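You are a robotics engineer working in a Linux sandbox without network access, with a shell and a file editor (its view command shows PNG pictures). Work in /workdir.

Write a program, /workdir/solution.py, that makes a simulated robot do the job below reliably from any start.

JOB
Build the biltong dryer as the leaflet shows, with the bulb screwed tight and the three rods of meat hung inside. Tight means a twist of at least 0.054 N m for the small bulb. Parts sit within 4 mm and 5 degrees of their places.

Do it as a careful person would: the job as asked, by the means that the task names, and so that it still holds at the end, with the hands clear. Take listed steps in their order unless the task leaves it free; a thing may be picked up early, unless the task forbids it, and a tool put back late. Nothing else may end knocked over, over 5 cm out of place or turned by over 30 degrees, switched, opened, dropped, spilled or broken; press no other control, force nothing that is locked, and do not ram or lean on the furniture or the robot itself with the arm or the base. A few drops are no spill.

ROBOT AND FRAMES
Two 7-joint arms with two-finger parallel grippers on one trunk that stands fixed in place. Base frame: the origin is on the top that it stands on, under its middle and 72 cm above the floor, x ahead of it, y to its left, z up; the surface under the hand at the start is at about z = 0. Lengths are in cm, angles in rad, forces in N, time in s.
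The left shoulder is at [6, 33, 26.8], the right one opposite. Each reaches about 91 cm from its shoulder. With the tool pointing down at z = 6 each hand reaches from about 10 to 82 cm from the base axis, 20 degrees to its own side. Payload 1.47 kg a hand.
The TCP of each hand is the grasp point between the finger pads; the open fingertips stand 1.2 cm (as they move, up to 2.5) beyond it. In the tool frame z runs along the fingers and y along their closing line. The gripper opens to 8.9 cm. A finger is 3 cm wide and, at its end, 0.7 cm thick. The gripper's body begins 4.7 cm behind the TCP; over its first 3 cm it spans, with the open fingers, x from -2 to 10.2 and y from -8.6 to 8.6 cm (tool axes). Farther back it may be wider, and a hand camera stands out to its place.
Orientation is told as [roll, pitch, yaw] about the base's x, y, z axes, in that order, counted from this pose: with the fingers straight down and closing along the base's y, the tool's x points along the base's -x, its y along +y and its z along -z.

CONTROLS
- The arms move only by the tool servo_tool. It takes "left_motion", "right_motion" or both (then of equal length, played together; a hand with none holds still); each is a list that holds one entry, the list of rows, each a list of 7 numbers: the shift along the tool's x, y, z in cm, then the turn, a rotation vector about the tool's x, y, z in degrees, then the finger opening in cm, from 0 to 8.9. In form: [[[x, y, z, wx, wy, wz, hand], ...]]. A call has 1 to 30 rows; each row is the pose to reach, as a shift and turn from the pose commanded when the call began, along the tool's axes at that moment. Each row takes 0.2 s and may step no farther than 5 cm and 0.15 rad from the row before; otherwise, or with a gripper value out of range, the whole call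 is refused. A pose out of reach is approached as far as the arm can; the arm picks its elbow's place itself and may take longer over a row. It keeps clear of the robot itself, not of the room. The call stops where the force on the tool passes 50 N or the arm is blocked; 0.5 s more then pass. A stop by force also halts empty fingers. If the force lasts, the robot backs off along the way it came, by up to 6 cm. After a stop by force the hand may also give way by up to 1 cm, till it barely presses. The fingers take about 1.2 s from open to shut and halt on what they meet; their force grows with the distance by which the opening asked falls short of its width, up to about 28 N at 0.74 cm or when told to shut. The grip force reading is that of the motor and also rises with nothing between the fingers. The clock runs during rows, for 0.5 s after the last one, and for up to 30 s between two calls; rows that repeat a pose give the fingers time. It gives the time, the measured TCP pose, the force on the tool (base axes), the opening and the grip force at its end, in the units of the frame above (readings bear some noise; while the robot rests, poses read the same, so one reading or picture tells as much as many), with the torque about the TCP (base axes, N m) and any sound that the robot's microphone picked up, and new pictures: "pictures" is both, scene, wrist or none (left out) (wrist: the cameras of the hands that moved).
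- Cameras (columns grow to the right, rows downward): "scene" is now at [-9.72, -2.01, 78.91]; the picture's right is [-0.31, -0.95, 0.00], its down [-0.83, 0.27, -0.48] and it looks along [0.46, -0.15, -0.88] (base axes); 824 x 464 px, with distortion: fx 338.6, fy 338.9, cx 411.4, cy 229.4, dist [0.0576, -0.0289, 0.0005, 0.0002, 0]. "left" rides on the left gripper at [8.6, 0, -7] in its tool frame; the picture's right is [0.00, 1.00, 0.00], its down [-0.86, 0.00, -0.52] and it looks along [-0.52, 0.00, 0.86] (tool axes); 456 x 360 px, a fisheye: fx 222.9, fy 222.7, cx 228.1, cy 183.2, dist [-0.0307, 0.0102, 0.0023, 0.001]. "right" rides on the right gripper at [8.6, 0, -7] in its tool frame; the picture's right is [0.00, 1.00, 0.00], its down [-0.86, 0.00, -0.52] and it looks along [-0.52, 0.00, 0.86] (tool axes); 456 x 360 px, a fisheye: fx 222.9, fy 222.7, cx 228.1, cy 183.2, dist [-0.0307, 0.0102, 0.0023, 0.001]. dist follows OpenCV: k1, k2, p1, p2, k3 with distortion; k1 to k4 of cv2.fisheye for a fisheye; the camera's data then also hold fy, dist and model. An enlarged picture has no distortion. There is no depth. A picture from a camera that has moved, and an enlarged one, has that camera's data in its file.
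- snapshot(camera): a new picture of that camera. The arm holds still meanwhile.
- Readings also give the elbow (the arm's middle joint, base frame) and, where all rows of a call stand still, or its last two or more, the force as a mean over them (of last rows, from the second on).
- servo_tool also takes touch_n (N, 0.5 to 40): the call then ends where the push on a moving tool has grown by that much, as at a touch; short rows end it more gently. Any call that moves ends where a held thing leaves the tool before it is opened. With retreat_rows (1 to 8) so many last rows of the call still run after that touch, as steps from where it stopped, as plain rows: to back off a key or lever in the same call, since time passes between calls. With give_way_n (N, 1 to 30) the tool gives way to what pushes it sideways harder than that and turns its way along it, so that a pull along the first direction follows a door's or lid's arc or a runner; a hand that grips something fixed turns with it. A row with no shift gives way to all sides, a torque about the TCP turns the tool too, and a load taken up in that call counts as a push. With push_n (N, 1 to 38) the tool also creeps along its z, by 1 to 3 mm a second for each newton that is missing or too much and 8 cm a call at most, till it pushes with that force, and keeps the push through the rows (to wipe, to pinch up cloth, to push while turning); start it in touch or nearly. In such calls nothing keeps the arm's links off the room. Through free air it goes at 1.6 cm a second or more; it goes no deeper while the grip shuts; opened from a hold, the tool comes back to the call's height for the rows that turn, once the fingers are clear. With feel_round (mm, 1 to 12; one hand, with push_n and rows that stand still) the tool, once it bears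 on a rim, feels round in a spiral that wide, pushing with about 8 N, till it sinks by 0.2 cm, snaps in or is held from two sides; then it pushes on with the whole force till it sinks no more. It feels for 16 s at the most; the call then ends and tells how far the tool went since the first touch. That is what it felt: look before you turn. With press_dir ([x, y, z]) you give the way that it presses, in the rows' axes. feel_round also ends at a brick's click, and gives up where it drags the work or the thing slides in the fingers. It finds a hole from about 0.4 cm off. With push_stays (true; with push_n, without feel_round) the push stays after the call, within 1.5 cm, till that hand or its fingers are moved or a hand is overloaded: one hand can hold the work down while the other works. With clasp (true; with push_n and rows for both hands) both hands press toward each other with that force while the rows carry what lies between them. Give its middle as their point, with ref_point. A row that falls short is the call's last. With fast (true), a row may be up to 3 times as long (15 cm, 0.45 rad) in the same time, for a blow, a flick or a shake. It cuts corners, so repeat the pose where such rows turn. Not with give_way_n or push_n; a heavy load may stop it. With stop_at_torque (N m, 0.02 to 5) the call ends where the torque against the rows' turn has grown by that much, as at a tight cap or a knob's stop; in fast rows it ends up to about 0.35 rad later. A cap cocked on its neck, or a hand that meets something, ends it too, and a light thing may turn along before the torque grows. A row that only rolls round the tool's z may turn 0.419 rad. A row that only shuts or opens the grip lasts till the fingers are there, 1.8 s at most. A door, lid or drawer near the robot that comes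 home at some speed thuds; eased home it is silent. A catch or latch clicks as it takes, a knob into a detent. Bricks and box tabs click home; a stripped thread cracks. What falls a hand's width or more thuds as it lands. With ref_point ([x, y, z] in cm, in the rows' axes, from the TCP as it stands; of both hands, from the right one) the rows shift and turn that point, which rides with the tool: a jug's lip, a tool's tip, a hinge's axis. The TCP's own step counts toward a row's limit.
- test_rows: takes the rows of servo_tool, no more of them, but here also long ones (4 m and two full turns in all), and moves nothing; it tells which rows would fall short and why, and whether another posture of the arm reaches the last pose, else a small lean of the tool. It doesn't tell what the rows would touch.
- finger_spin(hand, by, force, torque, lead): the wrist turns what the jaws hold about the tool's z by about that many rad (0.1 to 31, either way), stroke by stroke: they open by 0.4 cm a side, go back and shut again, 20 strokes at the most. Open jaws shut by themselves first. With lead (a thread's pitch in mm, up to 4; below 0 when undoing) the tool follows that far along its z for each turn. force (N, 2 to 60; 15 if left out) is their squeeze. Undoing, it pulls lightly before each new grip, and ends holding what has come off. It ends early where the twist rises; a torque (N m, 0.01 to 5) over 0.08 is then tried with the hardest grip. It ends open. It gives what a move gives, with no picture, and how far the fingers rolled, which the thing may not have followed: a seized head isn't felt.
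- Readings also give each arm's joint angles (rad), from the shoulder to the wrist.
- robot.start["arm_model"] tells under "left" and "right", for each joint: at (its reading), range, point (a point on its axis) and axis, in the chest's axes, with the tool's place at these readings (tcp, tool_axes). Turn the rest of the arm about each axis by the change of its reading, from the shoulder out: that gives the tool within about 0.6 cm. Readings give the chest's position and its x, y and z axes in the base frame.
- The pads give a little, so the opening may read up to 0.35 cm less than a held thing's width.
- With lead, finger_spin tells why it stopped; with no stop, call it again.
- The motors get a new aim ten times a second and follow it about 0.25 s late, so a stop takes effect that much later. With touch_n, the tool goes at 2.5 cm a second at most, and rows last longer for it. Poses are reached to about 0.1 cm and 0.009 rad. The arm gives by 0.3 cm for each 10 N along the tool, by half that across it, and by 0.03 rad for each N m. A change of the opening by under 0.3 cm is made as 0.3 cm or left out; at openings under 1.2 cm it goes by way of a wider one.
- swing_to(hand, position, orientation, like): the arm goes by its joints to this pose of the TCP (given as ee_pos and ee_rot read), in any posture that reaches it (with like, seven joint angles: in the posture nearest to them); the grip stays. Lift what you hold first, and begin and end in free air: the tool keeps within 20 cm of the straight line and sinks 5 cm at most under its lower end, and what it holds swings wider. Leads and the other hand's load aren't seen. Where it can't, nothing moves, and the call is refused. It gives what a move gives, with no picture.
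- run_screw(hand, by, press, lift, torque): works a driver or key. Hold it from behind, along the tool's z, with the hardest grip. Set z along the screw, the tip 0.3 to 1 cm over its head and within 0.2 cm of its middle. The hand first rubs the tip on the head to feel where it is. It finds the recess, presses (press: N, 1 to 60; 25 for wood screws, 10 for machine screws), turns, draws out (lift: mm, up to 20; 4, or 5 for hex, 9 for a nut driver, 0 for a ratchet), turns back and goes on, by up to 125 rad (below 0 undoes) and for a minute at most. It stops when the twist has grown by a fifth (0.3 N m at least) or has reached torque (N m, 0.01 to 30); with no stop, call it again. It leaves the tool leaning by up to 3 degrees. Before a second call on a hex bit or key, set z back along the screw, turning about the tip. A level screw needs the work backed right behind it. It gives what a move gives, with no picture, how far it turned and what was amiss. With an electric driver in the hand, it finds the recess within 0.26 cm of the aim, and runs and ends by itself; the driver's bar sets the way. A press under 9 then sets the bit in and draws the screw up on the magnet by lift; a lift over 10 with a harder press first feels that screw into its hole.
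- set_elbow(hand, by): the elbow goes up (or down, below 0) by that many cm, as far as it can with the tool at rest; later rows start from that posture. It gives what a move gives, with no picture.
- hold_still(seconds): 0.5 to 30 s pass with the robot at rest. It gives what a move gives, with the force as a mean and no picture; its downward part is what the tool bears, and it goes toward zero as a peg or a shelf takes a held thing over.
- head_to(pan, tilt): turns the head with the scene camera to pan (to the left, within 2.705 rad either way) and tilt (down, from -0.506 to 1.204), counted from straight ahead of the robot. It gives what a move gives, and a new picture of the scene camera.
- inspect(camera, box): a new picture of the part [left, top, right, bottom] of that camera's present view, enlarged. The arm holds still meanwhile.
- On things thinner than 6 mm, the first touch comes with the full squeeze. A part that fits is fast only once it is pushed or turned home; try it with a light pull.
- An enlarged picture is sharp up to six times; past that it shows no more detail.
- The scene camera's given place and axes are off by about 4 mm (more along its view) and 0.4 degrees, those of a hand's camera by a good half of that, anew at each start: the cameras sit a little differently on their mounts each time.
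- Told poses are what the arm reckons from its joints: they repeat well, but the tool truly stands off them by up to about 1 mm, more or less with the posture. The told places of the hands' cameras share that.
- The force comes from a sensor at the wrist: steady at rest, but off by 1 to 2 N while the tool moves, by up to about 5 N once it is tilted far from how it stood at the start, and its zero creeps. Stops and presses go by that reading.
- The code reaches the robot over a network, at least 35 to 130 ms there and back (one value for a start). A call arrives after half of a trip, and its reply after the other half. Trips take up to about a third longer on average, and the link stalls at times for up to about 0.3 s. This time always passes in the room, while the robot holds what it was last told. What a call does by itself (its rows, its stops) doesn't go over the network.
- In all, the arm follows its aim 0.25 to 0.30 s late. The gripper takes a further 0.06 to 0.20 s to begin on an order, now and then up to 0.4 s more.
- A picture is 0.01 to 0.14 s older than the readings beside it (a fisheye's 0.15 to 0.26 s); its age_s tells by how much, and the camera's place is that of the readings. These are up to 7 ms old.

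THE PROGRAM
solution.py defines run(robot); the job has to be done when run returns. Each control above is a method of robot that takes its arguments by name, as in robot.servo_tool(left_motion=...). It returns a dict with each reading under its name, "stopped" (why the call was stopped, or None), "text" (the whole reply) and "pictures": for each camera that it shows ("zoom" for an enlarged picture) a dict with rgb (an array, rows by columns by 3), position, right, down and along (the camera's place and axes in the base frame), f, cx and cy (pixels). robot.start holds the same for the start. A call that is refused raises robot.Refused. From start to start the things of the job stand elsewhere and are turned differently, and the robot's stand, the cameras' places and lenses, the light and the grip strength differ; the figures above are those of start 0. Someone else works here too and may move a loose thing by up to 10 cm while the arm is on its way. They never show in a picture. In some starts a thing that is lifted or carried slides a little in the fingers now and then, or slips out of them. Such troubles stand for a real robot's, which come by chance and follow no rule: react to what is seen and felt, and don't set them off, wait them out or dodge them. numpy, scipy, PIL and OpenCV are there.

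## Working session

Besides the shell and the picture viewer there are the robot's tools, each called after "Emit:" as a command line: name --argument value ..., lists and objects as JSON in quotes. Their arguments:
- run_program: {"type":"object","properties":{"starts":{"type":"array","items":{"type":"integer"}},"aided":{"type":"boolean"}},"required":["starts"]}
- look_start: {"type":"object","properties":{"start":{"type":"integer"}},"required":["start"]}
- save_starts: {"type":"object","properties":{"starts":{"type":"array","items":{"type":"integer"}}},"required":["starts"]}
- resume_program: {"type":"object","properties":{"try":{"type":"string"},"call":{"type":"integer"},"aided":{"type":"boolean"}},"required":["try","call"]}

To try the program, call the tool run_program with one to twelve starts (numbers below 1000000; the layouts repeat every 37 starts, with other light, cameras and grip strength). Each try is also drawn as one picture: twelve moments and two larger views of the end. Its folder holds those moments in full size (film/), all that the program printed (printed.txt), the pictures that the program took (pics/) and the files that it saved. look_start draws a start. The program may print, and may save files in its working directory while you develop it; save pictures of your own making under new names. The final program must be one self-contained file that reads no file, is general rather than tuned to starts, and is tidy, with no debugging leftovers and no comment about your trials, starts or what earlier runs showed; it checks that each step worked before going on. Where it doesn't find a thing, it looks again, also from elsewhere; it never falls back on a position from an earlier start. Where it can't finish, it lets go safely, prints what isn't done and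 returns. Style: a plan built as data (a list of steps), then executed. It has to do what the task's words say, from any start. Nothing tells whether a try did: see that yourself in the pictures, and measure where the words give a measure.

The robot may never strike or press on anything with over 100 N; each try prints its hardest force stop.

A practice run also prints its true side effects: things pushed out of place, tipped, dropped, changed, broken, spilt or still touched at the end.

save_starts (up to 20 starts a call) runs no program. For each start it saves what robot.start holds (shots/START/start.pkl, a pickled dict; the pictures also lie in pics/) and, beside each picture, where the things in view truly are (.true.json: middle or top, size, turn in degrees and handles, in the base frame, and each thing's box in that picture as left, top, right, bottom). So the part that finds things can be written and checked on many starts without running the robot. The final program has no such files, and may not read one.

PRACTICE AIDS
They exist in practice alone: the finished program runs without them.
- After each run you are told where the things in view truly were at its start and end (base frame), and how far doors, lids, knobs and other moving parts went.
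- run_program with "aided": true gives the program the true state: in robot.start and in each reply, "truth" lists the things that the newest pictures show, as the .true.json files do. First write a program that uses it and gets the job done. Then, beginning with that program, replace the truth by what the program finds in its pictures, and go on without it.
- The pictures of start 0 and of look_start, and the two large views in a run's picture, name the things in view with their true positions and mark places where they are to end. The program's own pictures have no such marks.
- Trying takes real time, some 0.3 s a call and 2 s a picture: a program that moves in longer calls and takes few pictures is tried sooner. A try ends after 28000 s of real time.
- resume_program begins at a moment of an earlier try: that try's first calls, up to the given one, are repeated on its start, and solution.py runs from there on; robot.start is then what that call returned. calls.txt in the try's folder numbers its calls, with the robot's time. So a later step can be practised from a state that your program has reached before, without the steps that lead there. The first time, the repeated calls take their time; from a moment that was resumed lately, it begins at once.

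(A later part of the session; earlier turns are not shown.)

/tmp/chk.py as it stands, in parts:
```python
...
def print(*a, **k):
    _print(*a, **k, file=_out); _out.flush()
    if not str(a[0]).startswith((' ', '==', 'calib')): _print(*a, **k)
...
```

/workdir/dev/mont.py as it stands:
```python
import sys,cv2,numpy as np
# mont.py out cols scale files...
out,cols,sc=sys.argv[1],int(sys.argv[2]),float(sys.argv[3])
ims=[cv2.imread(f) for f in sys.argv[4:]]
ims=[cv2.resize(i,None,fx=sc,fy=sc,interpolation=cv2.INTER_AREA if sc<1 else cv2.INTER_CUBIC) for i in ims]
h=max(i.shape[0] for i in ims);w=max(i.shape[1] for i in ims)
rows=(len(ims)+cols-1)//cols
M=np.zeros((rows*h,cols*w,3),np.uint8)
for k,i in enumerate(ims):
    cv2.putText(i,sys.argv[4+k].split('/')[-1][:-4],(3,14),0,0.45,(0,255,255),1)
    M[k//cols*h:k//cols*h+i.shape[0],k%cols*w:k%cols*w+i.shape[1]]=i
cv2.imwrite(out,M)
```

```bash
cd /workdir && P=runs/037_start68/pics; python3 dev/mont.py pics/a.png 3 0.62 $P/{300,301,302,309,310,311,317,318,319}_zoom.png; python3 -c "
from PIL import Image; print(Image.open('pics/a.png').size)"; cat src/30_seeing.py | sed -n 1,290p
```

```text
(1533, 855)
# ---------------------------------------------------------------- fitting shapes to pictures

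NEAR = (0.12, 0.08, 0.05, 0.03, 0.0, 0.0)
WIDE = (0.6, 0.45, 0.3, 0.2) + NEAR
FIXED = (0,) * 6
HOP = (0.3, 0.3, 0.4, 0.08, 0.08, 0.04)
PERFECT = 0.85


class Estimate:
    """A pose that a fit may adjust. Spread is its doubt along and about its own axes; 0 holds an axis fixed."""

    def __init__(self, pose, spread=FIXED):
        self.pose = pose
        self.doubt(spread)

    def doubt(self, spread):
        self.prior, self.spread = self.pose, np.array(spread, float)


class Body(Estimate):
    def __init__(self, shape, pose, spread=FIXED):
        super().__init__(pose, spread)
        self.shape = shape

    def placed(self):
        return [(self.pose, solid) for solid in self.shape.solids]


class Picture:
    """The camera's true pose is the told one, corrected by its mount and by the slack of this one standpoint."""

    def __init__(self, data, mount, slack=None, screens=()):
        self.data, self.mount, self.screens = data, mount, list(screens)
        self.slack = slack or Estimate(np.eye(4))
        axes = Rotation.from_matrix(np.array([data['right'], data['down'], data['along']]).T).as_matrix()
        self.told = make_pose(data['position'], axes)
        self.rgb = np.asarray(data['rgb'], np.float32)
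        self.smoothed = {}

    @property
    def pose(self):
        return self.told @ self.mount.pose @ self.slack.pose

    def pixels(self, local):
        """Pixels of points in the camera's axes."""
        data, depth = self.data, np.maximum(local[..., 2], 1e-3)
        x, y = local[..., 0] / depth, local[..., 1] / depth
        if data.get('model') == 'fisheye':
            radius = np.maximum(np.hypot(x, y), 1e-9)
            angle = np.arctan(radius)
            scale = angle * np.polyval(np.r_[data['dist'][::-1], 1], angle ** 2) / radius
            x, y = x * scale, y * scale
        elif data.get('model') == 'radial':
            k1, k2, p1, p2, k3 = data['dist']
            square = np.minimum(x * x + y * y, 2.5)
            scale = np.polyval([k3, k2, k1, 1], square)
            x, y = (x * scale + 2 * p1 * x * y + p2 * (square + 2 * x * x),
                    y * scale + 2 * p2 * x * y + p1 * (square + 2 * y * y))
        columns, rows = data['f'] * x + data['cx'], data.get('fy', data['f']) * y + data['cy']
        return np.stack([columns, rows], axis=-1) - PIXEL_ORIGIN

    def project(self, points):
        return self.pixels(apply(inverse(self.pose), points))

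    def within(self, pixels, margin=3):
        rows, columns = self.rgb.shape[:2]
        inside = ((pixels > margin) & (pixels < (columns - margin, rows - margin))).all(axis=-1)
        if self.data.get('model') == 'fisheye':
            inside &= np.linalg.norm(pixels - (self.data['cx'], self.data['cy']), axis=-1) < 0.49 * columns
        return inside

    def shows(self, points, solids=()):
        eye = self.pose[:3, 3]
        seen, rays = self.within(self.project(points)), unit(points - eye)
        for pose, solid in itertools.chain(self.screens, solids):
            middle = apply(pose, solid.middle) - eye
            near = np.flatnonzero(seen & ((rays @ middle) ** 2 > middle @ middle - solid.radius ** 2))
            if len(near) and not solid.glass:
                back = inverse(pose)
                seen[near] = ~solid.hides(apply(back, points[near]), apply(back, eye))
        return seen

    def sample(self, pixels, blur=0.6):
        blur = round(blur * 2) / 2
        if blur not in self.smoothed:
            self.smoothed[blur] = cv2.GaussianBlur(self.rgb, (0, 0), blur)
        grid = pixels.reshape(len(pixels), -1, 2).astype(np.float32)
        values = cv2.remap(self.smoothed[blur], grid, None, cv2.INTER_LINEAR, borderMode=cv2.BORDER_REPLICATE)
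        return values.reshape(*pixels.shape[:-1], 3)


class Trace:
    """The edge pieces of one body in one picture, and how they move across themselves with the poses."""

    def __init__(self, body, picture, solids):
        self.body, self.picture = body, picture
        to_camera = inverse(picture.pose) @ body.pose
        middles, halves = body.shape.edges(inverse(to_camera)[:3, 3])
        span = picture.project(apply(body.pose, middles + halves)) - picture.project(apply(body.pose, middles - halves))
        keep = picture.shows(apply(body.pose, middles), solids) & (np.linalg.norm(span, axis=1) > 1.2)
        self.points, self.span = middles[keep], span[keep]
        local = apply(to_camera, self.points)
        self.pixels = picture.pixels(local)
        self.normal = unit(self.span[:, ::-1] * (1, -1))
        slope = np.stack([((picture.pixels(local + step) - self.pixels) * self.normal).sum(axis=1)
                          for step in np.eye(3) * 1e-3], axis=1) / 1e-3
        own = slope @ to_camera[:3, :3]
        self.by_body = np.hstack([own, np.cross(self.points, own)])
        self.by_camera = -np.hstack([slope, np.cross(local, slope)])
        self.scale = np.linalg.norm(slope, axis=1)
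        self.noise = np.hypot(0.35, 0.025 * self.scale)

    def profiles(self, reach, step):
        """Offsets across the pieces (px) and the picture's edge strength there, from 0 to 1."""
        count = math.ceil(reach / step) + 2
        offsets = np.arange(-count, count + 1) * step
        along = np.linspace(-0.4, 0.4, 7)[None, None, :, None] * self.span[:, None, None, :]
        across = offsets[None, :, None, None] * self.normal[:, None, None, :]
        colour = self.picture.sample(self.pixels[:, None, None, :] + across + along, max(0.6, 0.7 * step)).mean(axis=2)
        change = np.linalg.norm(colour[:, 2:] - colour[:, :-2], axis=2) / (2 * step) * max(1.0, step)
        change *= 160 / (colour[:, 1:-1].mean(axis=2) + 60)
        return offsets[1:-1], change ** 2 / (change ** 2 + FAINT_EDGE ** 2) * (0.75 + 0.25 * change / (change + 25))

    def match(self, reach):
        """For each piece the offset (px) of the likeliest edge within about reach cm, and its strength."""
        width = np.maximum(reach * self.scale, 2 * self.noise)
        step = max(0.5, float(np.median(width)) / 8)
        offsets, strength = self.profiles(2 * float(np.percentile(width, 80)), step)
        before, at, after = strength[:, :-2], strength[:, 1:-1], strength[:, 2:]
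        peak = (at >= before) & (at > after)
        place = offsets[1:-1] + step * 0.5 * (before - after) / np.minimum(before - 2 * at + after, -1e-9)
        best = np.argmax(peak * at * np.exp(-0.5 * (np.where(peak, place, 0) / width[:, None]) ** 2), axis=1)
        rows = np.arange(len(best))
        return np.where(peak, place, 0)[rows, best], (peak * at)[rows, best], width


def traces(bodies, pictures, scenery=()):
    solids = [entry for body in (*bodies, *scenery) for entry in body.placed()]
    found = [Trace(body, picture, solids) for body in bodies for picture in pictures]
    return [trace for trace in found if len(trace.points)]


def adjust(bodies, pictures, scenery=(), reaches=NEAR):
    """Moves every free estimate so that the bodies' edges lie on the pictures' edges."""
    free = {id(e): e for e in (*bodies, *(p.mount for p in pictures), *(p.slack for p in pictures)) if e.spread.any()}
    column = {key: 6 * k for k, key in enumerate(free)}
    if not free:
        return
    stiffness = np.concatenate([1 / np.maximum(e.spread, 1e-6) ** 2 for e in free.values()])
    for reach in reaches:
        equations = []
        for trace in traces(bodies, pictures, scenery):
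            slope = np.zeros((len(trace.points), len(stiffness)))
            for estimate, part in ((trace.body, trace.by_body), (trace.picture.mount, trace.by_camera),
                                   (trace.picture.slack, trace.by_camera)):
                if id(estimate) in column:
                    slope[:, column[id(estimate)]:column[id(estimate)] + 6] = part
            equations.append((slope, *trace.match(reach), trace.noise))
        if not equations:
            return
        slope, offset, strength, width, noise = map(np.concatenate, zip(*equations))
        pull = np.concatenate([difference(e.pose, e.prior) for e in free.values()])
        change = np.zeros(len(stiffness))
        for tight in (1.0, 0.7, 0.5, 0.5):
            miss = (offset - slope @ change) / np.maximum(width * tight, noise)
            weight = strength / (1 + miss ** 2 / 2) ** 2 / (2 * noise) ** 2
            change = np.linalg.solve(slope.T @ (slope * weight[:, None]) + np.diag(stiffness),
                                     slope.T @ (weight * offset) + stiffness * pull)
        for key, estimate in free.items():
            estimate.pose = nudged(estimate.pose, change[column[key]:column[key] + 6])


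def support(body, pictures, scenery=()):
    """The share of the body's edge pieces in view that lie on an edge, and their number."""
    hits = []
    for trace in traces([body], pictures, scenery):
        offset, strength, _ = trace.match(0.0)
        hits += list((np.abs(offset) < 1.6 * trace.noise) & (strength > 0.35))
    return (float(np.mean(hits)) if hits else 0.0), len(hits)


def likely_changes(found, spans, count):
    """The changes within the spans that put most pieces on edges, best first."""
    steps = 11 if np.count_nonzero(spans) > 2 else 16
    axes = [np.linspace(-span, span, 2 * steps + 1) if span else [0.0] for span in spans]
    grid = np.stack(np.meshgrid(*axes, indexing='ij'), axis=-1)
    score = np.zeros(grid.shape[:-1])
    for trace in found:
        slope = trace.by_body
        travel = np.abs(slope) @ spans
        step = max(0.7, float(np.median(travel)) / steps / 3)
        offsets, strength = trace.profiles(min(float(travel.max()), 60 * step), step)
        strength = ndimage.uniform_filter1d(ndimage.maximum_filter1d(strength, 3, axis=1), 3, axis=1)
        moved = grid.astype(np.float32) @ slope.T.astype(np.float32)
        index = np.clip(np.rint((moved - offsets[0]) / step), 0, len(offsets) - 1)
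        score += strength[np.arange(len(slope)), index.astype(int)].sum(axis=-1)
    peaks = np.flatnonzero(score == ndimage.maximum_filter(score, 3))
    return grid.reshape(-1, 6)[peaks[np.argsort(-score.ravel()[peaks])[:count]]]


def locate(body, pictures, spans, scenery=(), tries=3, hops=16):
    """Searches round the body's pose, up to the spans along its own axes, and fits it. From the best fit it hops
    about at random, so as not to stay on the wrong one of two edges that run close together. Returns the support."""
    spans, start, dice = np.array(spans, float), body.pose, np.random.default_rng(0)

    def fit(pose, reaches):
        body.pose = pose
        adjust([body], pictures, scenery, reaches)
        share, pieces = support(body, pictures, scenery)
        share *= pieces / (pieces + 12)
        moved = np.abs(difference(start, body.pose))[spans > 0] / spans[spans > 0]
        return share - 0.04 * min(1.0, np.linalg.norm(moved)), share, body.pose

    found = traces([body], pictures, scenery)
    changes = likely_changes(found, spans, tries) if found else []
    best = max((fit(nudged(start, change), NEAR) for change in (np.zeros(6), *changes)), key=lambda result: result[0])
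    for _ in range(hops):
        if best[1] < PERFECT:
            result = fit(nudged(best[2], dice.normal(size=6) * np.minimum(body.spread, HOP)), WIDE[2:])
            best = result if result[0] > best[0] + 0.015 else best
    _, share, body.pose = best
    return share


class TopView:
    """The pictures laid on the level z: their colours, and their edges as strength and twice the direction."""

    def __init__(self, pictures, solids, xs, ys, z):
        points = np.stack(np.broadcast_arrays(xs[:, None], ys[None, :], z), axis=-1)
        self.layers, self.views, edges = [], np.full(points.shape[:2], 0.5), 0j
        for picture in pictures:
            rays = picture.pose[:3, 3] - points
            seen = unit(rays)[..., 2] > 0.55
            seen[seen] = picture.shows(points[seen], solids)
            if seen.any():
                per_cell = picture.data['f'] * (xs[1] - xs[0]) / np.median(np.linalg.norm(rays[seen], axis=1))
                colour = picture.sample(picture.project(points), max(0.6, 0.4 * per_cell))
                along_x, along_y = np.gradient(colour, axis=(0, 1))
                change = ((along_y - 1j * along_x) ** 2).sum(axis=2) * (160 / (colour.mean(axis=2) + 60)) ** 2
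                edges = edges + seen * change / (np.abs(change) + CLEAR_EDGE ** 2)
                self.layers.append((seen, (colour[..., 2] - colour[..., 0]) / (colour[..., 2] + colour[..., 0] + 10)))
                self.views += seen
        self.edges = (edges / self.views).astype(np.complex64)

    def tinted(self, tint):
        inside = sum(seen * np.clip(0.5 + np.minimum(cool - tint[0], tint[1] - cool) / 0.06, 0, 1)
                     for seen, cool in self.layers)
        return (inside / self.views).astype(np.float32)


def search(shape, pictures, scenery, area, floor, turns, attitudes=()):
    """Scores and poses at which the shape's upper side fits the pictures best, upright or in one of the attitudes.
    Upright, it repeats so often in a full turn."""
    radius = max(np.linalg.norm(apply(attitude, shape.corners)[:, :2], axis=1).max()
                 for attitude in (np.eye(4), *attitudes))
    cell = 0.3 if radius < 8 else 0.5
    rim = math.ceil(radius / cell) + 1
    xs, ys = (np.arange(low - rim * cell, high + rim * cell, cell) for low, high in area)
    rows, columns = len(xs) - 2 * rim, len(ys) - 2 * rim
    solids = [entry for body in scenery for entry in body.placed()]
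    view = functools.cache(lambda z: TopView(pictures, solids, xs, ys, floor + z))
    tinted = functools.cache(lambda z, tint: view(z).tinted(tint))

    def under(field, point, spin):
        place = complex(*point[:2]) * spin / cell
        return field[rim + round(place.real):, rim + round(place.imag):][:rows, :columns]

    def spots(attitude, repeats, count):
        middles, halves = shape.edges(apply(inverse(attitude), (0, 0, 1e4)))
        middles, halves = apply(attitude, middles), unit(halves @ attitude[:3, :3].T)
        level = np.abs(halves[:, 2]) < 0.8
        pieces = list(zip(middles[level], unit(halves[level, :2]) @ (1, 1j)))
        patches = [(tint, apply(attitude, point)) for tint, point in shape.patches]
        best, best_yaw = np.zeros((rows, columns)), np.zeros((rows, columns))
        for yaw in np.arange(0, 2 * PI / repeats, 1.5 * cell / radius) if repeats else [0.0]:
            spin = np.exp(1j * yaw)
            edges = sum(under(view(round(2 * point[2]) / 2).edges, point, spin)
                        * complex(direction * spin).conjugate() ** 2 for point, direction in pieces).real / len(pieces)
            colours = sum(under(tinted(round(point[2]), tint), point, spin) for tint, point in patches) / len(patches)
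            best_yaw[edges * colours > best] = yaw
            best = np.maximum(best, edges * colours)
        peaks = np.argwhere((best == ndimage.maximum_filter(best, 7)) & (best > 0))
        return [(best[i, j], shift(xs[rim + i], ys[rim + j], floor) @ turn(z=best_yaw[i, j]) @ attitude)
                for i, j in sorted(peaks, key=lambda peak: -best[tuple(peak)])[:count]]

    return spots(np.eye(4), turns, 10) + [spot for attitude in attitudes for spot in spots(attitude, 1, 2)]
```

View /workdir/pics/a.png

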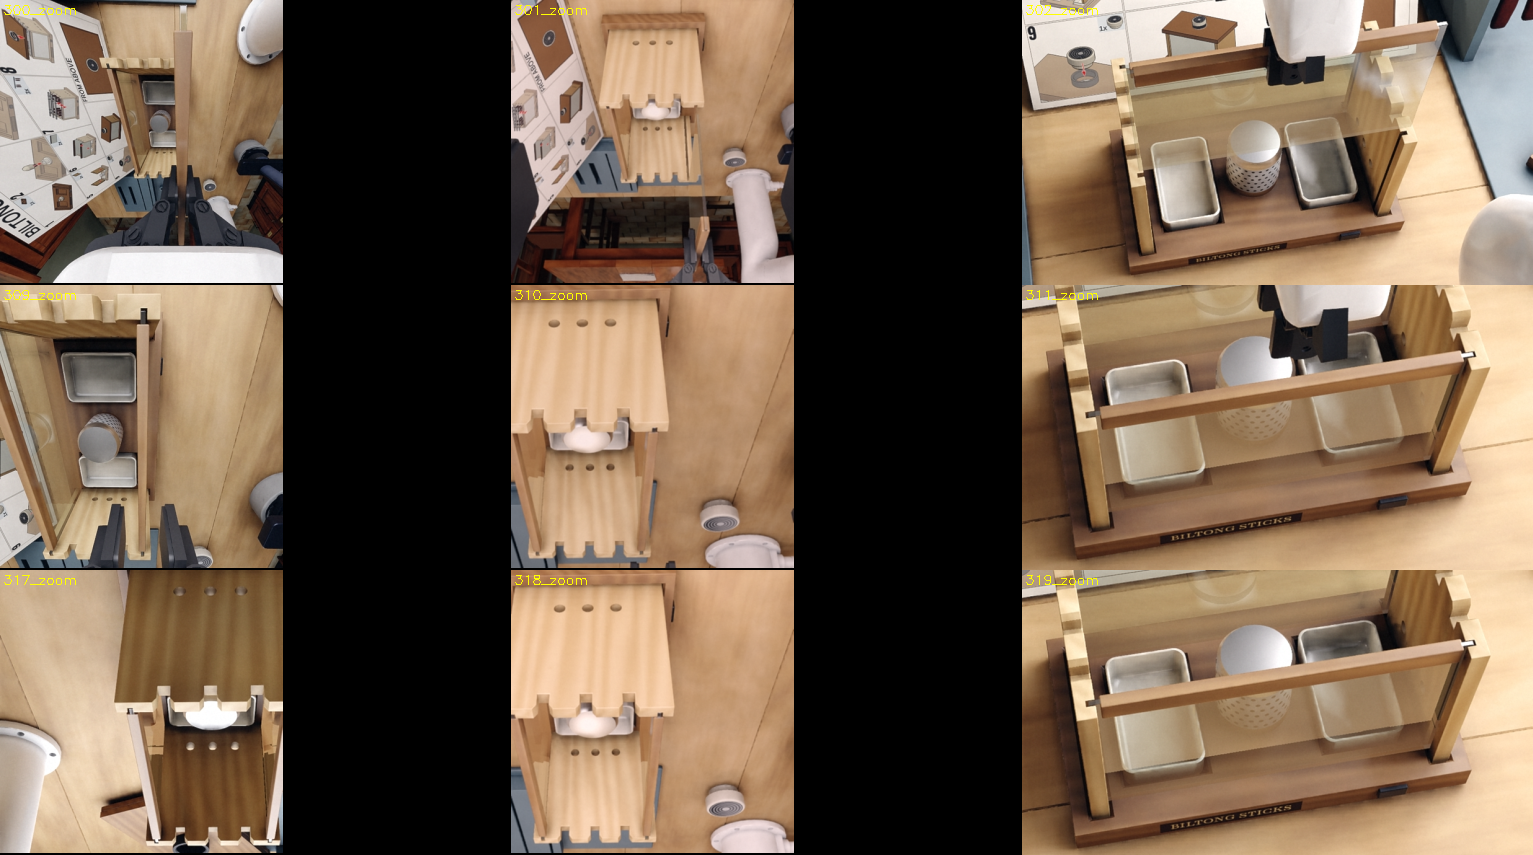

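```bash
cd /workdir && cat dev/z.sh; cat dev/y.sh; cat dev/spy.py; cat dev/eng.py; cat dev/fake.py; cat dev/st.py; cat dev/ed.py; grep -h "placed" runs/*/log.txt | wc -l
```

```text
#!/bin/bash
# step build: z.sh FIRST LAST [run folder to resume from]
cd /workdir; python3 -c "import sys;print(open('dev/body.py').read()%($1,$2,'$3'))" | dev/y.sh
if [ -n "$3" ]; then python3 -c "import pickle;print('resume at call',pickle.load(open('runs/$3/state_%02d.pkl'%$1,'rb'))['calls'])"; fi
#!/bin/bash
# experiment build: y.sh < body
cd /workdir; cat src/*.py dev/spy.py - > solution.py; python3 -m py_compile solution.py


import pickle as _pickle
_LOG = []
_take = Camera.take
def _spy_take(self, points=None, screens=()):
    p = _take(self, points, screens)
    _LOG.append(dict(camera=self.name, data={k: v for k, v in p.data.items()}, tag=_TAG[0], mount=self.mount.pose.copy(),
                     screens=[(a,b.corners) for a,b in screens], hands={h.side: (h.pose.copy(), h.width) for h in _HANDS}))
    with open('shot_%03d.pkl' % len(_LOG), 'wb') as f: _pickle.dump(_LOG[-1], f)
    p.number = len(_LOG)
    return p
Camera.take = _spy_take
_HANDS = []; _TAG = ['']
_init = Hand.__init__
def _spy_init(self, *a):
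    _init(self, *a); _HANDS[:] = [h for h in _HANDS if h.side != self.side] + [self]
Hand.__init__ = _spy_init
np.set_printoptions(precision=3, suppress=True, linewidth=200)
def say(h, tag=''):
    r = h.reply; s = h.side
    print(tag, r['time_s'], r[s + '_ee_pos'], 'F', r[s + '_contact_force'], 'T', r[s + '_ft_torque'], 'w', h.width, (r['stopped'] or '').split('): ')[-1][:40],
          [str(v)[:200] for k, v in r.items() if 'reach' in k] or '', h.joints if any('reach' in k for k in r) else '')
def where(p): return '(%.2f %.2f %.2f y%.1f t%.1f)' % (*p[:3, 3], math.degrees(heading(p)), math.degrees(tilt(p)))

_out = open('log.txt', 'w')
_print = print
def print(*a, **k):
    _print(*a, **k, file=_out); _out.flush()
    if not str(a[0]).startswith((' ', '==', 'calib')): _print(*a, **k)
def tilt(pose): return math.acos(np.clip(pose[2, 2], -1, 1))
import sys,glob,json
sys.path.insert(0,'/workdir/dev')
from io_ import load
for f in sorted(glob.glob('/workdir/src/*.py')): exec(compile(open(f).read(),f,'exec'))
np.set_printoptions(precision=3,suppress=True,linewidth=160)
def overlay(bodies,pic,sc=2,scenery=()):
    im=cv2.resize(pic.rgb.astype(np.uint8)[...,::-1],None,fx=sc,fy=sc,interpolation=cv2.INTER_CUBIC)
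    for t in traces(bodies,[pic],scenery):
        o,s,_=t.match(0.)
        for p,sp,oo,ss,n in zip(t.pixels,t.span,o,s,t.noise):
            col=(0,255,0) if abs(oo)<1.6*n and ss>.35 else (0,0,255)
            a,b=[tuple(int(v) for v in (((p+k*sp)+.5)*sc-.5)*16) for k in(-.25,.25)]
            cv2.line(im,a,b,col,1,cv2.LINE_AA,4)
    return im
def outline(im,pic,placed,sc,col=(0,255,255)):
    for pose,s in placed:
        P=apply(pose,s.facets.reshape(-1,3))
        if (apply(inverse(pic.pose),P)[:,2]<.5).any(): continue
        px=((pic.project(P)+.5)*sc-.5)
        cv2.polylines(im,[cv2.convexHull(np.clip(px,-5000,5000).astype(np.int32))],True,col,1,cv2.LINE_AA)
    return im
def sheet(ims,cols,out='/workdir/pics/a.png'):
    h=max(i.shape[0] for i in ims);w=max(i.shape[1] for i in ims);rows=(len(ims)+cols-1)//cols
    M=np.zeros((rows*h,cols*w,3),np.uint8)
    for k,i in enumerate(ims): M[k//cols*h:k//cols*h+i.shape[0],k%cols*w:k%cols*w+i.shape[1]]=i
    cv2.imwrite(out,M)
import pickle
def shots(run):
    out=[]
    for f in sorted(glob.glob(f'/workdir/runs/{run}/shot_*.pkl')): out.append(pickle.load(open(f,'rb')))
    return out
def screens_of(s): return [(a,Solid(b)) for a,b in s['screens']] if 'screens' in s else [(p,so) for p,w in s['hands'].values() for so in gripper_solids(round(float(np.clip(w,0,OPEN)),1))]
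def pic_of(s,mount=None,slack=None): return Picture(s['data'],mount or Estimate(s['mount']),slack,screens_of(s))
def rectify(p,frame,z,hx,hy,res=20,grid=2):
    xs=np.arange(hx,-hx,-1/res);ys=np.arange(hy,-hy,-1/res)
    G=np.stack(np.broadcast_arrays(xs[:,None],ys[None,:],z),-1)
    px=p.project(apply(frame,G)).astype(np.float32)
    im=cv2.remap(p.rgb.astype(np.uint8)[...,::-1].copy(),px,None,cv2.INTER_CUBIC)
    for x in np.arange(-int(hx/grid)*grid,hx,grid):
        r=int((hx-x)*res);cv2.line(im,(0,r),(8,r),(0,255,255),1);cv2.putText(im,'%g'%x,(9,r+4),0,.35,(0,255,255))
        for y in np.arange(-int(hy/grid)*grid,hy,grid): cv2.circle(im,(int((hy-y)*res),r),1,(0,255,255),-1)
    for y in np.arange(-int(hy/grid)*grid,hy,grid):
        c=int((hy-y)*res);cv2.putText(im,'%g'%y,(c-8,10),0,.35,(0,255,255))
    return im
def truth(start):
    T={}
    for c in('scene','left','right'):
        for t in json.load(open(f'/workdir/shots/{start%37}/pics/000_{c}.true.json'))['things']: T[t['name'],tuple(t['centre'])]=t
    return list(T.values())
def true_poses(start,name):
    return [shift(t['centre'][0],t['centre'][1],t['centre'][2]-t['size'][2]/2)@turn(z=math.radians(t['yaw']+(180 if 'board' in name else 90))) for t in sorted(truth(start),key=lambda t:t['centre']) if name in t['name']]
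def where(p): return '(%.2f %.2f %.2f y%.1f t%.1f)' % (*p[:3, 3], math.degrees(heading(p)), math.degrees(tilt(p)))
def tilt(pose): return math.acos(np.clip(pose[2, 2], -1, 1))
exec(open('/workdir/dev/st.py').read())
def say(*a): pass
class Fake:
    Refused=RuntimeError
    def test_rows(s,**k): return {'text':'every row is in reach'}
def builder(run,k):
    st=pickle.load(open(f'/workdir/runs/{run}/state_{k:02d}.pkl','rb')); r=Fake(); r.start=st['start']; b=Builder(r)
    b.things=state(run,k); b.base=b.all(BASE)[0]; b.wall=st['wall'] if 'wall' in st else st['room'][1][:, 1].max()
    for c, m in zip((b.scene, b.hands[0].camera, b.hands[1].camera), st['mounts']): c.mount.pose = m; c.mount.doubt(FIXED)
    for h,(aim,op,rep) in zip(b.hands,st['hands']): h.aim,h.opening=aim,op; h.read(rep)
    b.safe_height=0.0
    def park(h):
        x,y=b.base.pose[:2,3]+(0,35*h.outward); ahead=6+math.sqrt(max(28**2-(y-h.shoulder[1])**2,18**2))
        h.aim=h.pose=tool_pose((ahead,y,36),math.atan2(-35*h.outward,x-ahead),-0.35); h.elbow=np.array([0,40*h.outward,55.])
    b.park=park
    return b
exec(open('/workdir/dev/eng.py').read())
KINDS={k.name: k for k in (BASE, BULB, GUARD, DISH, BOARD, PANE, ROD, LID, FAN, LEAFLET, RACK, STAND)}
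def state(run,k):
    st=pickle.load(open(f'/workdir/runs/{run}/state_{k:02d}.pkl','rb')); things=[]
    for n,pose,place,_ in st['things']:
        t=Thing(KINDS[n],pose); t.riders=[]; t.built=place is not None and place is not False; things.append(t)
    for t,(_,_,_,h) in zip(things,st['things']):
        if h is not None: t.ride(things[h])
    return things
def shot(run,k): return pickle.load(open(f'/workdir/runs/{run}/shot_{k:03d}.pkl','rb'))
def sub(f,a,b):
    s=open('/workdir/src/'+f).read(); assert s.count(a)==1,(f,a,s.count(a)); open('/workdir/src/'+f,'w').write(s.replace(a,b))
def span(f,a,b,new):
    s=open('/workdir/src/'+f).read(); assert s.count(a)==1,(f,a,s.count(a)); i=s.index(a); j=s.index(b,i) if b else len(s); open('/workdir/src/'+f,'w').write(s[:i]+new+s[j:])
255
```

```bash
cd /workdir && cat dev/body.py; rm -rf runs/034_* runs/035_*; rm -f runs/036_*/shot_*.pkl.none; grep -h -B1 "placed" runs/*/log.txt | grep -A1 "examine pane" | grep -v "^--" | paste - - | awk '{print $3,$4,$(NF-5),$(NF-4),$(NF-3),$(NF-2),$(NF-1),$NF}' | head -50; dev/z.sh 0 8
```

```text
FIRST, LAST, STATE = %s, %s, %r
class _Counter:
    def __init__(s, robot): s._r = robot; s.n = 0; s.start = robot.start; s.Refused = robot.Refused
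    def __getattr__(s, k):
        f = getattr(s._r, k)
        def g(**kw):
            s.n += 1; return f(**kw)
        return g
def _dump(b, name):
    import sys
    ids = {id(t): k for k, t in enumerate(b.things)}
    st = dict(things=[(t.kind.name, t.pose, t.built, ids.get(id(t.holder))) for t in b.things], wall=b.wall, calls=b.robot.n, start=b.robot.start, told=b.scene.told,
              mounts=[c.mount.pose for c in (b.scene, b.hands[0].camera, b.hands[1].camera)], hands=[(h.aim, h.opening, h.reply) for h in b.hands])
    _pickle.dump(st, open(name, 'wb'))
def _load(robot, name):
    st = _pickle.load(open(name, 'rb')); robot.start = st['start']; robot.n = st['calls']; b = Builder(robot)
    kinds = {k.name: k for k in (BASE, BULB, GUARD, DISH, BOARD, PANE, ROD, LID, FAN, LEAFLET, RACK, STAND)}
    for n, pose, place, _ in st['things']:
        t = Thing(kinds[n], pose); t.riders = []; t.built = place is not None and place is not False; b.things.append(t)
    for t, (_, _, _, h) in zip(b.things, st['things']):
        if h is not None: t.ride(b.things[h])
    b.base = b.all(BASE)[0]; b.wall = st['wall'] if 'wall' in st else st['room'][1][:, 1].max()
    for c, m in zip((b.scene, b.hands[0].camera, b.hands[1].camera), st['mounts']): c.mount.pose = m; c.mount.doubt(FIXED)
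    for h, (aim, op, rep) in zip(b.hands, st['hands']): h.aim, h.opening = aim, op; h.read(rep)
    b.safe_height = 0.0; b.scene.told = st.get('told', b.scene.told)
    return b
def run(robot):
    import time
    robot = _Counter(robot)
    if STATE: b = _load(robot, '/workdir/runs/' + STATE + '/state_%%02d.pkl' %% FIRST)
    else:
        b = Builder(robot); b.survey()
        for t in b.things: print(' ',t.kind.name, where(t.pose))
    for k in range(FIRST, LAST):
        _dump(b, 'state_%%02d.pkl' %% k); print('== step', k, PLAN[k].name, 'calls', robot.n, 'cpu %%.0f' %% time.process_time(), [h.joints[2] for h in b.hands]); _TAG[0] = str(k)
        try: b.perform(PLAN[k])
        except GiveUp as e: print('GIVE UP', k, e); b.stand_back(); return
    _dump(b, 'state_%%02d.pkl' %% LAST); print('== end calls', robot.n)
    if LAST == len(PLAN): b.stand_back()
0.88 (36.55 [-0.015 -0.063 -0.015 -0.002 0.002 -0.003]
0.88 (25.60 [-0.092 0.054 -0.1 0. 0.011 0.001]
0.83 (32.07 [-0.05 -0.007 -0.062 -0.003 0.008 -0.001]
0.88 (21.07 0.179 0.014 0.001 0.011 0. ]
0.83 0.82 [-0.119 -0.031 -0.039 -0.001 0.008 -0.001]
0.79 0.79 0.017 0.114 0.004 0.01 -0. ]
0.81 0.82 -0.029 0.12 -0.002 0.009 -0. ]
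0.82 0.76 [-0.036 0.016 0.063 0.004 0.007 0.003]
0.85 0.85 0.144 0.011 0.07 0.005 -0.017 0.002]
0.83 0.83 [-0.072 0.063 -0.021 0.003 0.011 -0.003]
0.84 0.83 [-0.046 -0.037 0.028 0.004 0.006 -0.001]
0.80 0.84 0.11 0.125 -0.001 0.007 0. ]
0.80 0.79 [-0.054 -0.116 -0.04 0.001 0.005 0.001]
0.75 0.74 [-0.096 -0.078 -0.003 0.003 0.007 0.002]
0.87 0.83 [-0.095 -0.057 0.031 -0.002 0.007 -0.005]
0.83 0.83 [-0.125 -0.059 0.019 0.003 0.009 -0.004]
0.84 0.84 [-0.144 -0.054 -0.012 -0. 0.007 -0.003]
0.81 0.82 [-0.115 0.029 -0.126 0.003 0.01 -0.002]
0.89 0.89 -0.063 0.008 -0.002 -0.011 -0. ]
0.83 0.83 [-0.113 -0.022 0.022 -0. 0.011 0.001]
0.78 0.78 -0.007 -0.058 0.001 0.009 0. ]
0.81 0.82 [-0.047 -0.06 0.008 -0. 0.004 -0.001]
0.78 0.79 -0.045 0.03 0.001 0.007 0. ]
0.83 0.81 [-0.08 -0.083 0.025 -0.002 0.006 -0.001]
0.80 0.79 [-0.091 -0.054 -0.025 -0.002 0.009 0.001]
0.84 0.85 [-0.085 -0.138 -0.042 -0.001 0.008 0.001]
0.82 0.81 0.207 -0.036 -0.036 -0.001 -0.013 -0.001]
0.75 0.75 [-0.05 0.007 0.006 0.002 0.007 0.001]
0.81 0.81 [-0.08 -0.01 0.146 0.001 0.008 -0.002]
0.81 0.80 [-0.124 -0.083 -0.006 0.003 0.009 -0.002]
0.75 0.76 -0.046 -0.046 0.005 -0.013 0. ]
0.78 0.76 -0.026 -0.019 0.001 0.007 0. ]
0.79 0.78 0.238 -0.011 -0.053 0.006 -0.014 0.001]
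```

Emit:
run_program --starts '[68,60]'

```text
start 68: the program ran to its end; ended at 521 s after 272 calls; force stops 0; side effects: none; picture: runs/038_start68/film.png
truly, at the start (base frame, cm): dryer base middle [31.0, -13.5, 2.2], turned -90.0 degrees; bulb guard middle [65.2, 15.6, 3.3], turned -138.0 degrees; drip dish middle [22.3, 38.7, 1.8], turned -52.0 degrees; end board middle [48.1, 23.0, 8.1], turned 180.0 degrees; window pane middle [39.5, 23.0, 7.4], turned -90.0 degrees; drip dish middle [25.7, 27.6, 2.0], turned -76.0 degrees; end board middle [52.7, 23.0, 8.1], turned 180.0 degrees; window pane middle [43.7, 23.0, 7.4], turned -90.0 degrees; rod of biltong middle [43.3, -51.2, 8.6], turned -91.0 degrees; rod of biltong middle [47.5, -51.3, 8.6], turned -91.0 degrees; rod of biltong middle [51.7, -51.4, 8.6], turned -91.0 degrees; dryer lid middle [27.7, -56.2, 2.3], turned 118.0 degrees; round fan middle [12.6, 16.9, 1.5], turned -180.0 degrees; small bulb middle [34.1, 19.0, 3.3], turned -90.0 degrees; biltong dryer leaflet middle [53.5, -13.5, 13.3], turned -90.0 degrees; panel rack middle [38.5, 23.0, 1.6], turned -90.0 degrees
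truly, at the end (base frame, cm): dryer base middle [31.0, -13.5, 2.2], turned -90.0 degrees; bulb guard middle [31.1, -13.5, 5.7], turned 177.0 degrees; drip dish middle [31.3, -20.4, 2.3], turned -90.0 degrees; end board middle [31.2, -25.0, 8.4], turned 90.0 degrees; window pane middle [36.7, -13.6, 9.1], turned -90.0 degrees; drip dish middle [31.3, -6.7, 2.3], turned -90.0 degrees; end board middle [31.2, -2.0, 8.4], turned -90.0 degrees; window pane middle [25.8, -13.6, 9.1], turned -90.0 degrees; rod of biltong middle [43.3, -51.2, 8.6], turned -91.0 degrees; rod of biltong middle [47.5, -51.3, 8.6], turned -91.0 degrees; rod of biltong middle [51.7, -51.4, 8.6], turned -91.0 degrees; dryer lid middle [27.7, -56.2, 2.3], turned 118.0 degrees; round fan middle [12.6, 16.9, 1.5], turned -180.0 degrees; biltong dryer leaflet middle [53.5, -13.5, 13.3], turned -90.0 degrees; rod stand middle [38.3, -51.1, 7.1], turned -91.0 degrees

start 60: the program ran to its end; ended at 670 s after 385 calls; force stops 1, the hardest at 50 N; side effects: none; picture: runs/038_start60/film.png
truly, at the start (base frame, cm): dryer base middle [31.1, -3.5, 2.2], turned -90.0 degrees; bulb guard middle [59.5, 31.7, 3.3], turned 101.0 degrees; drip dish middle [27.1, 48.8, 1.8], turned -27.0 degrees; end board middle [48.1, 33.0, 8.1], turned -180.0 degrees; window pane middle [39.5, 33.0, 7.4], turned -90.0 degrees; drip dish middle [17.9, 38.0, 1.7], turned 91.0 degrees; end board middle [52.7, 33.0, 8.1], turned -180.0 degrees; window pane middle [43.7, 33.0, 7.4], turned -90.0 degrees; rod of biltong middle [43.7, -43.2, 8.6], turned -96.0 degrees; rod of biltong middle [47.8, -43.6, 8.6], turned -96.0 degrees; rod of biltong middle [52.0, -44.0, 8.6], turned -96.0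 degrees; dryer lid middle [25.7, -46.7, 2.2], turned 95.0 degrees; round fan middle [23.0, 25.2, 2.2], turned 155.0 degrees; small bulb middle [34.1, 29.0, 3.3], turned -90.0 degrees; biltong dryer leaflet middle [53.6, -3.8, 13.3], turned -88.0 degrees; panel rack middle [38.5, 33.0, 1.6], turned -90.0 degrees
truly, at the end (base frame, cm): dryer base middle [31.1, -3.3, 2.2], turned -93.0 degrees; bulb guard middle [31.2, -3.2, 5.7], turned 57.0 degrees; drip dish middle [31.6, 3.6, 2.3], turned -93.0 degrees; end board middle [30.7, -14.8, 8.4], turned 87.0 degrees; window pane middle [36.8, -3.7, 9.1], turned -93.0 degrees; drip dish middle [30.8, -10.2, 2.3], turned 87.0 degrees; end board middle [31.9, 8.2, 8.4], turned -93.0 degrees; window pane middle [25.8, -3.1, 9.1], turned -93.0 degrees; rod of biltong middle [43.7, -43.2, 8.6], turned -96.0 degrees; rod of biltong middle [47.8, -43.6, 8.6], turned -96.0 degrees; rod of biltong middle [52.0, -44.0, 8.6], turned -96.0 degrees; dryer lid middle [25.7, -46.7, 2.2], turned 95.0 degrees; round fan middle [23.0, 25.2, 2.2], turned 155.0 degrees; biltong dryer leaflet middle [53.6, -3.8, 13.3], turned -88.0 degrees; rod stand middle [38.7, -42.7, 7.1], turned -96.0 degrees
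set the right dish in its pocket: the dish does not go in
```

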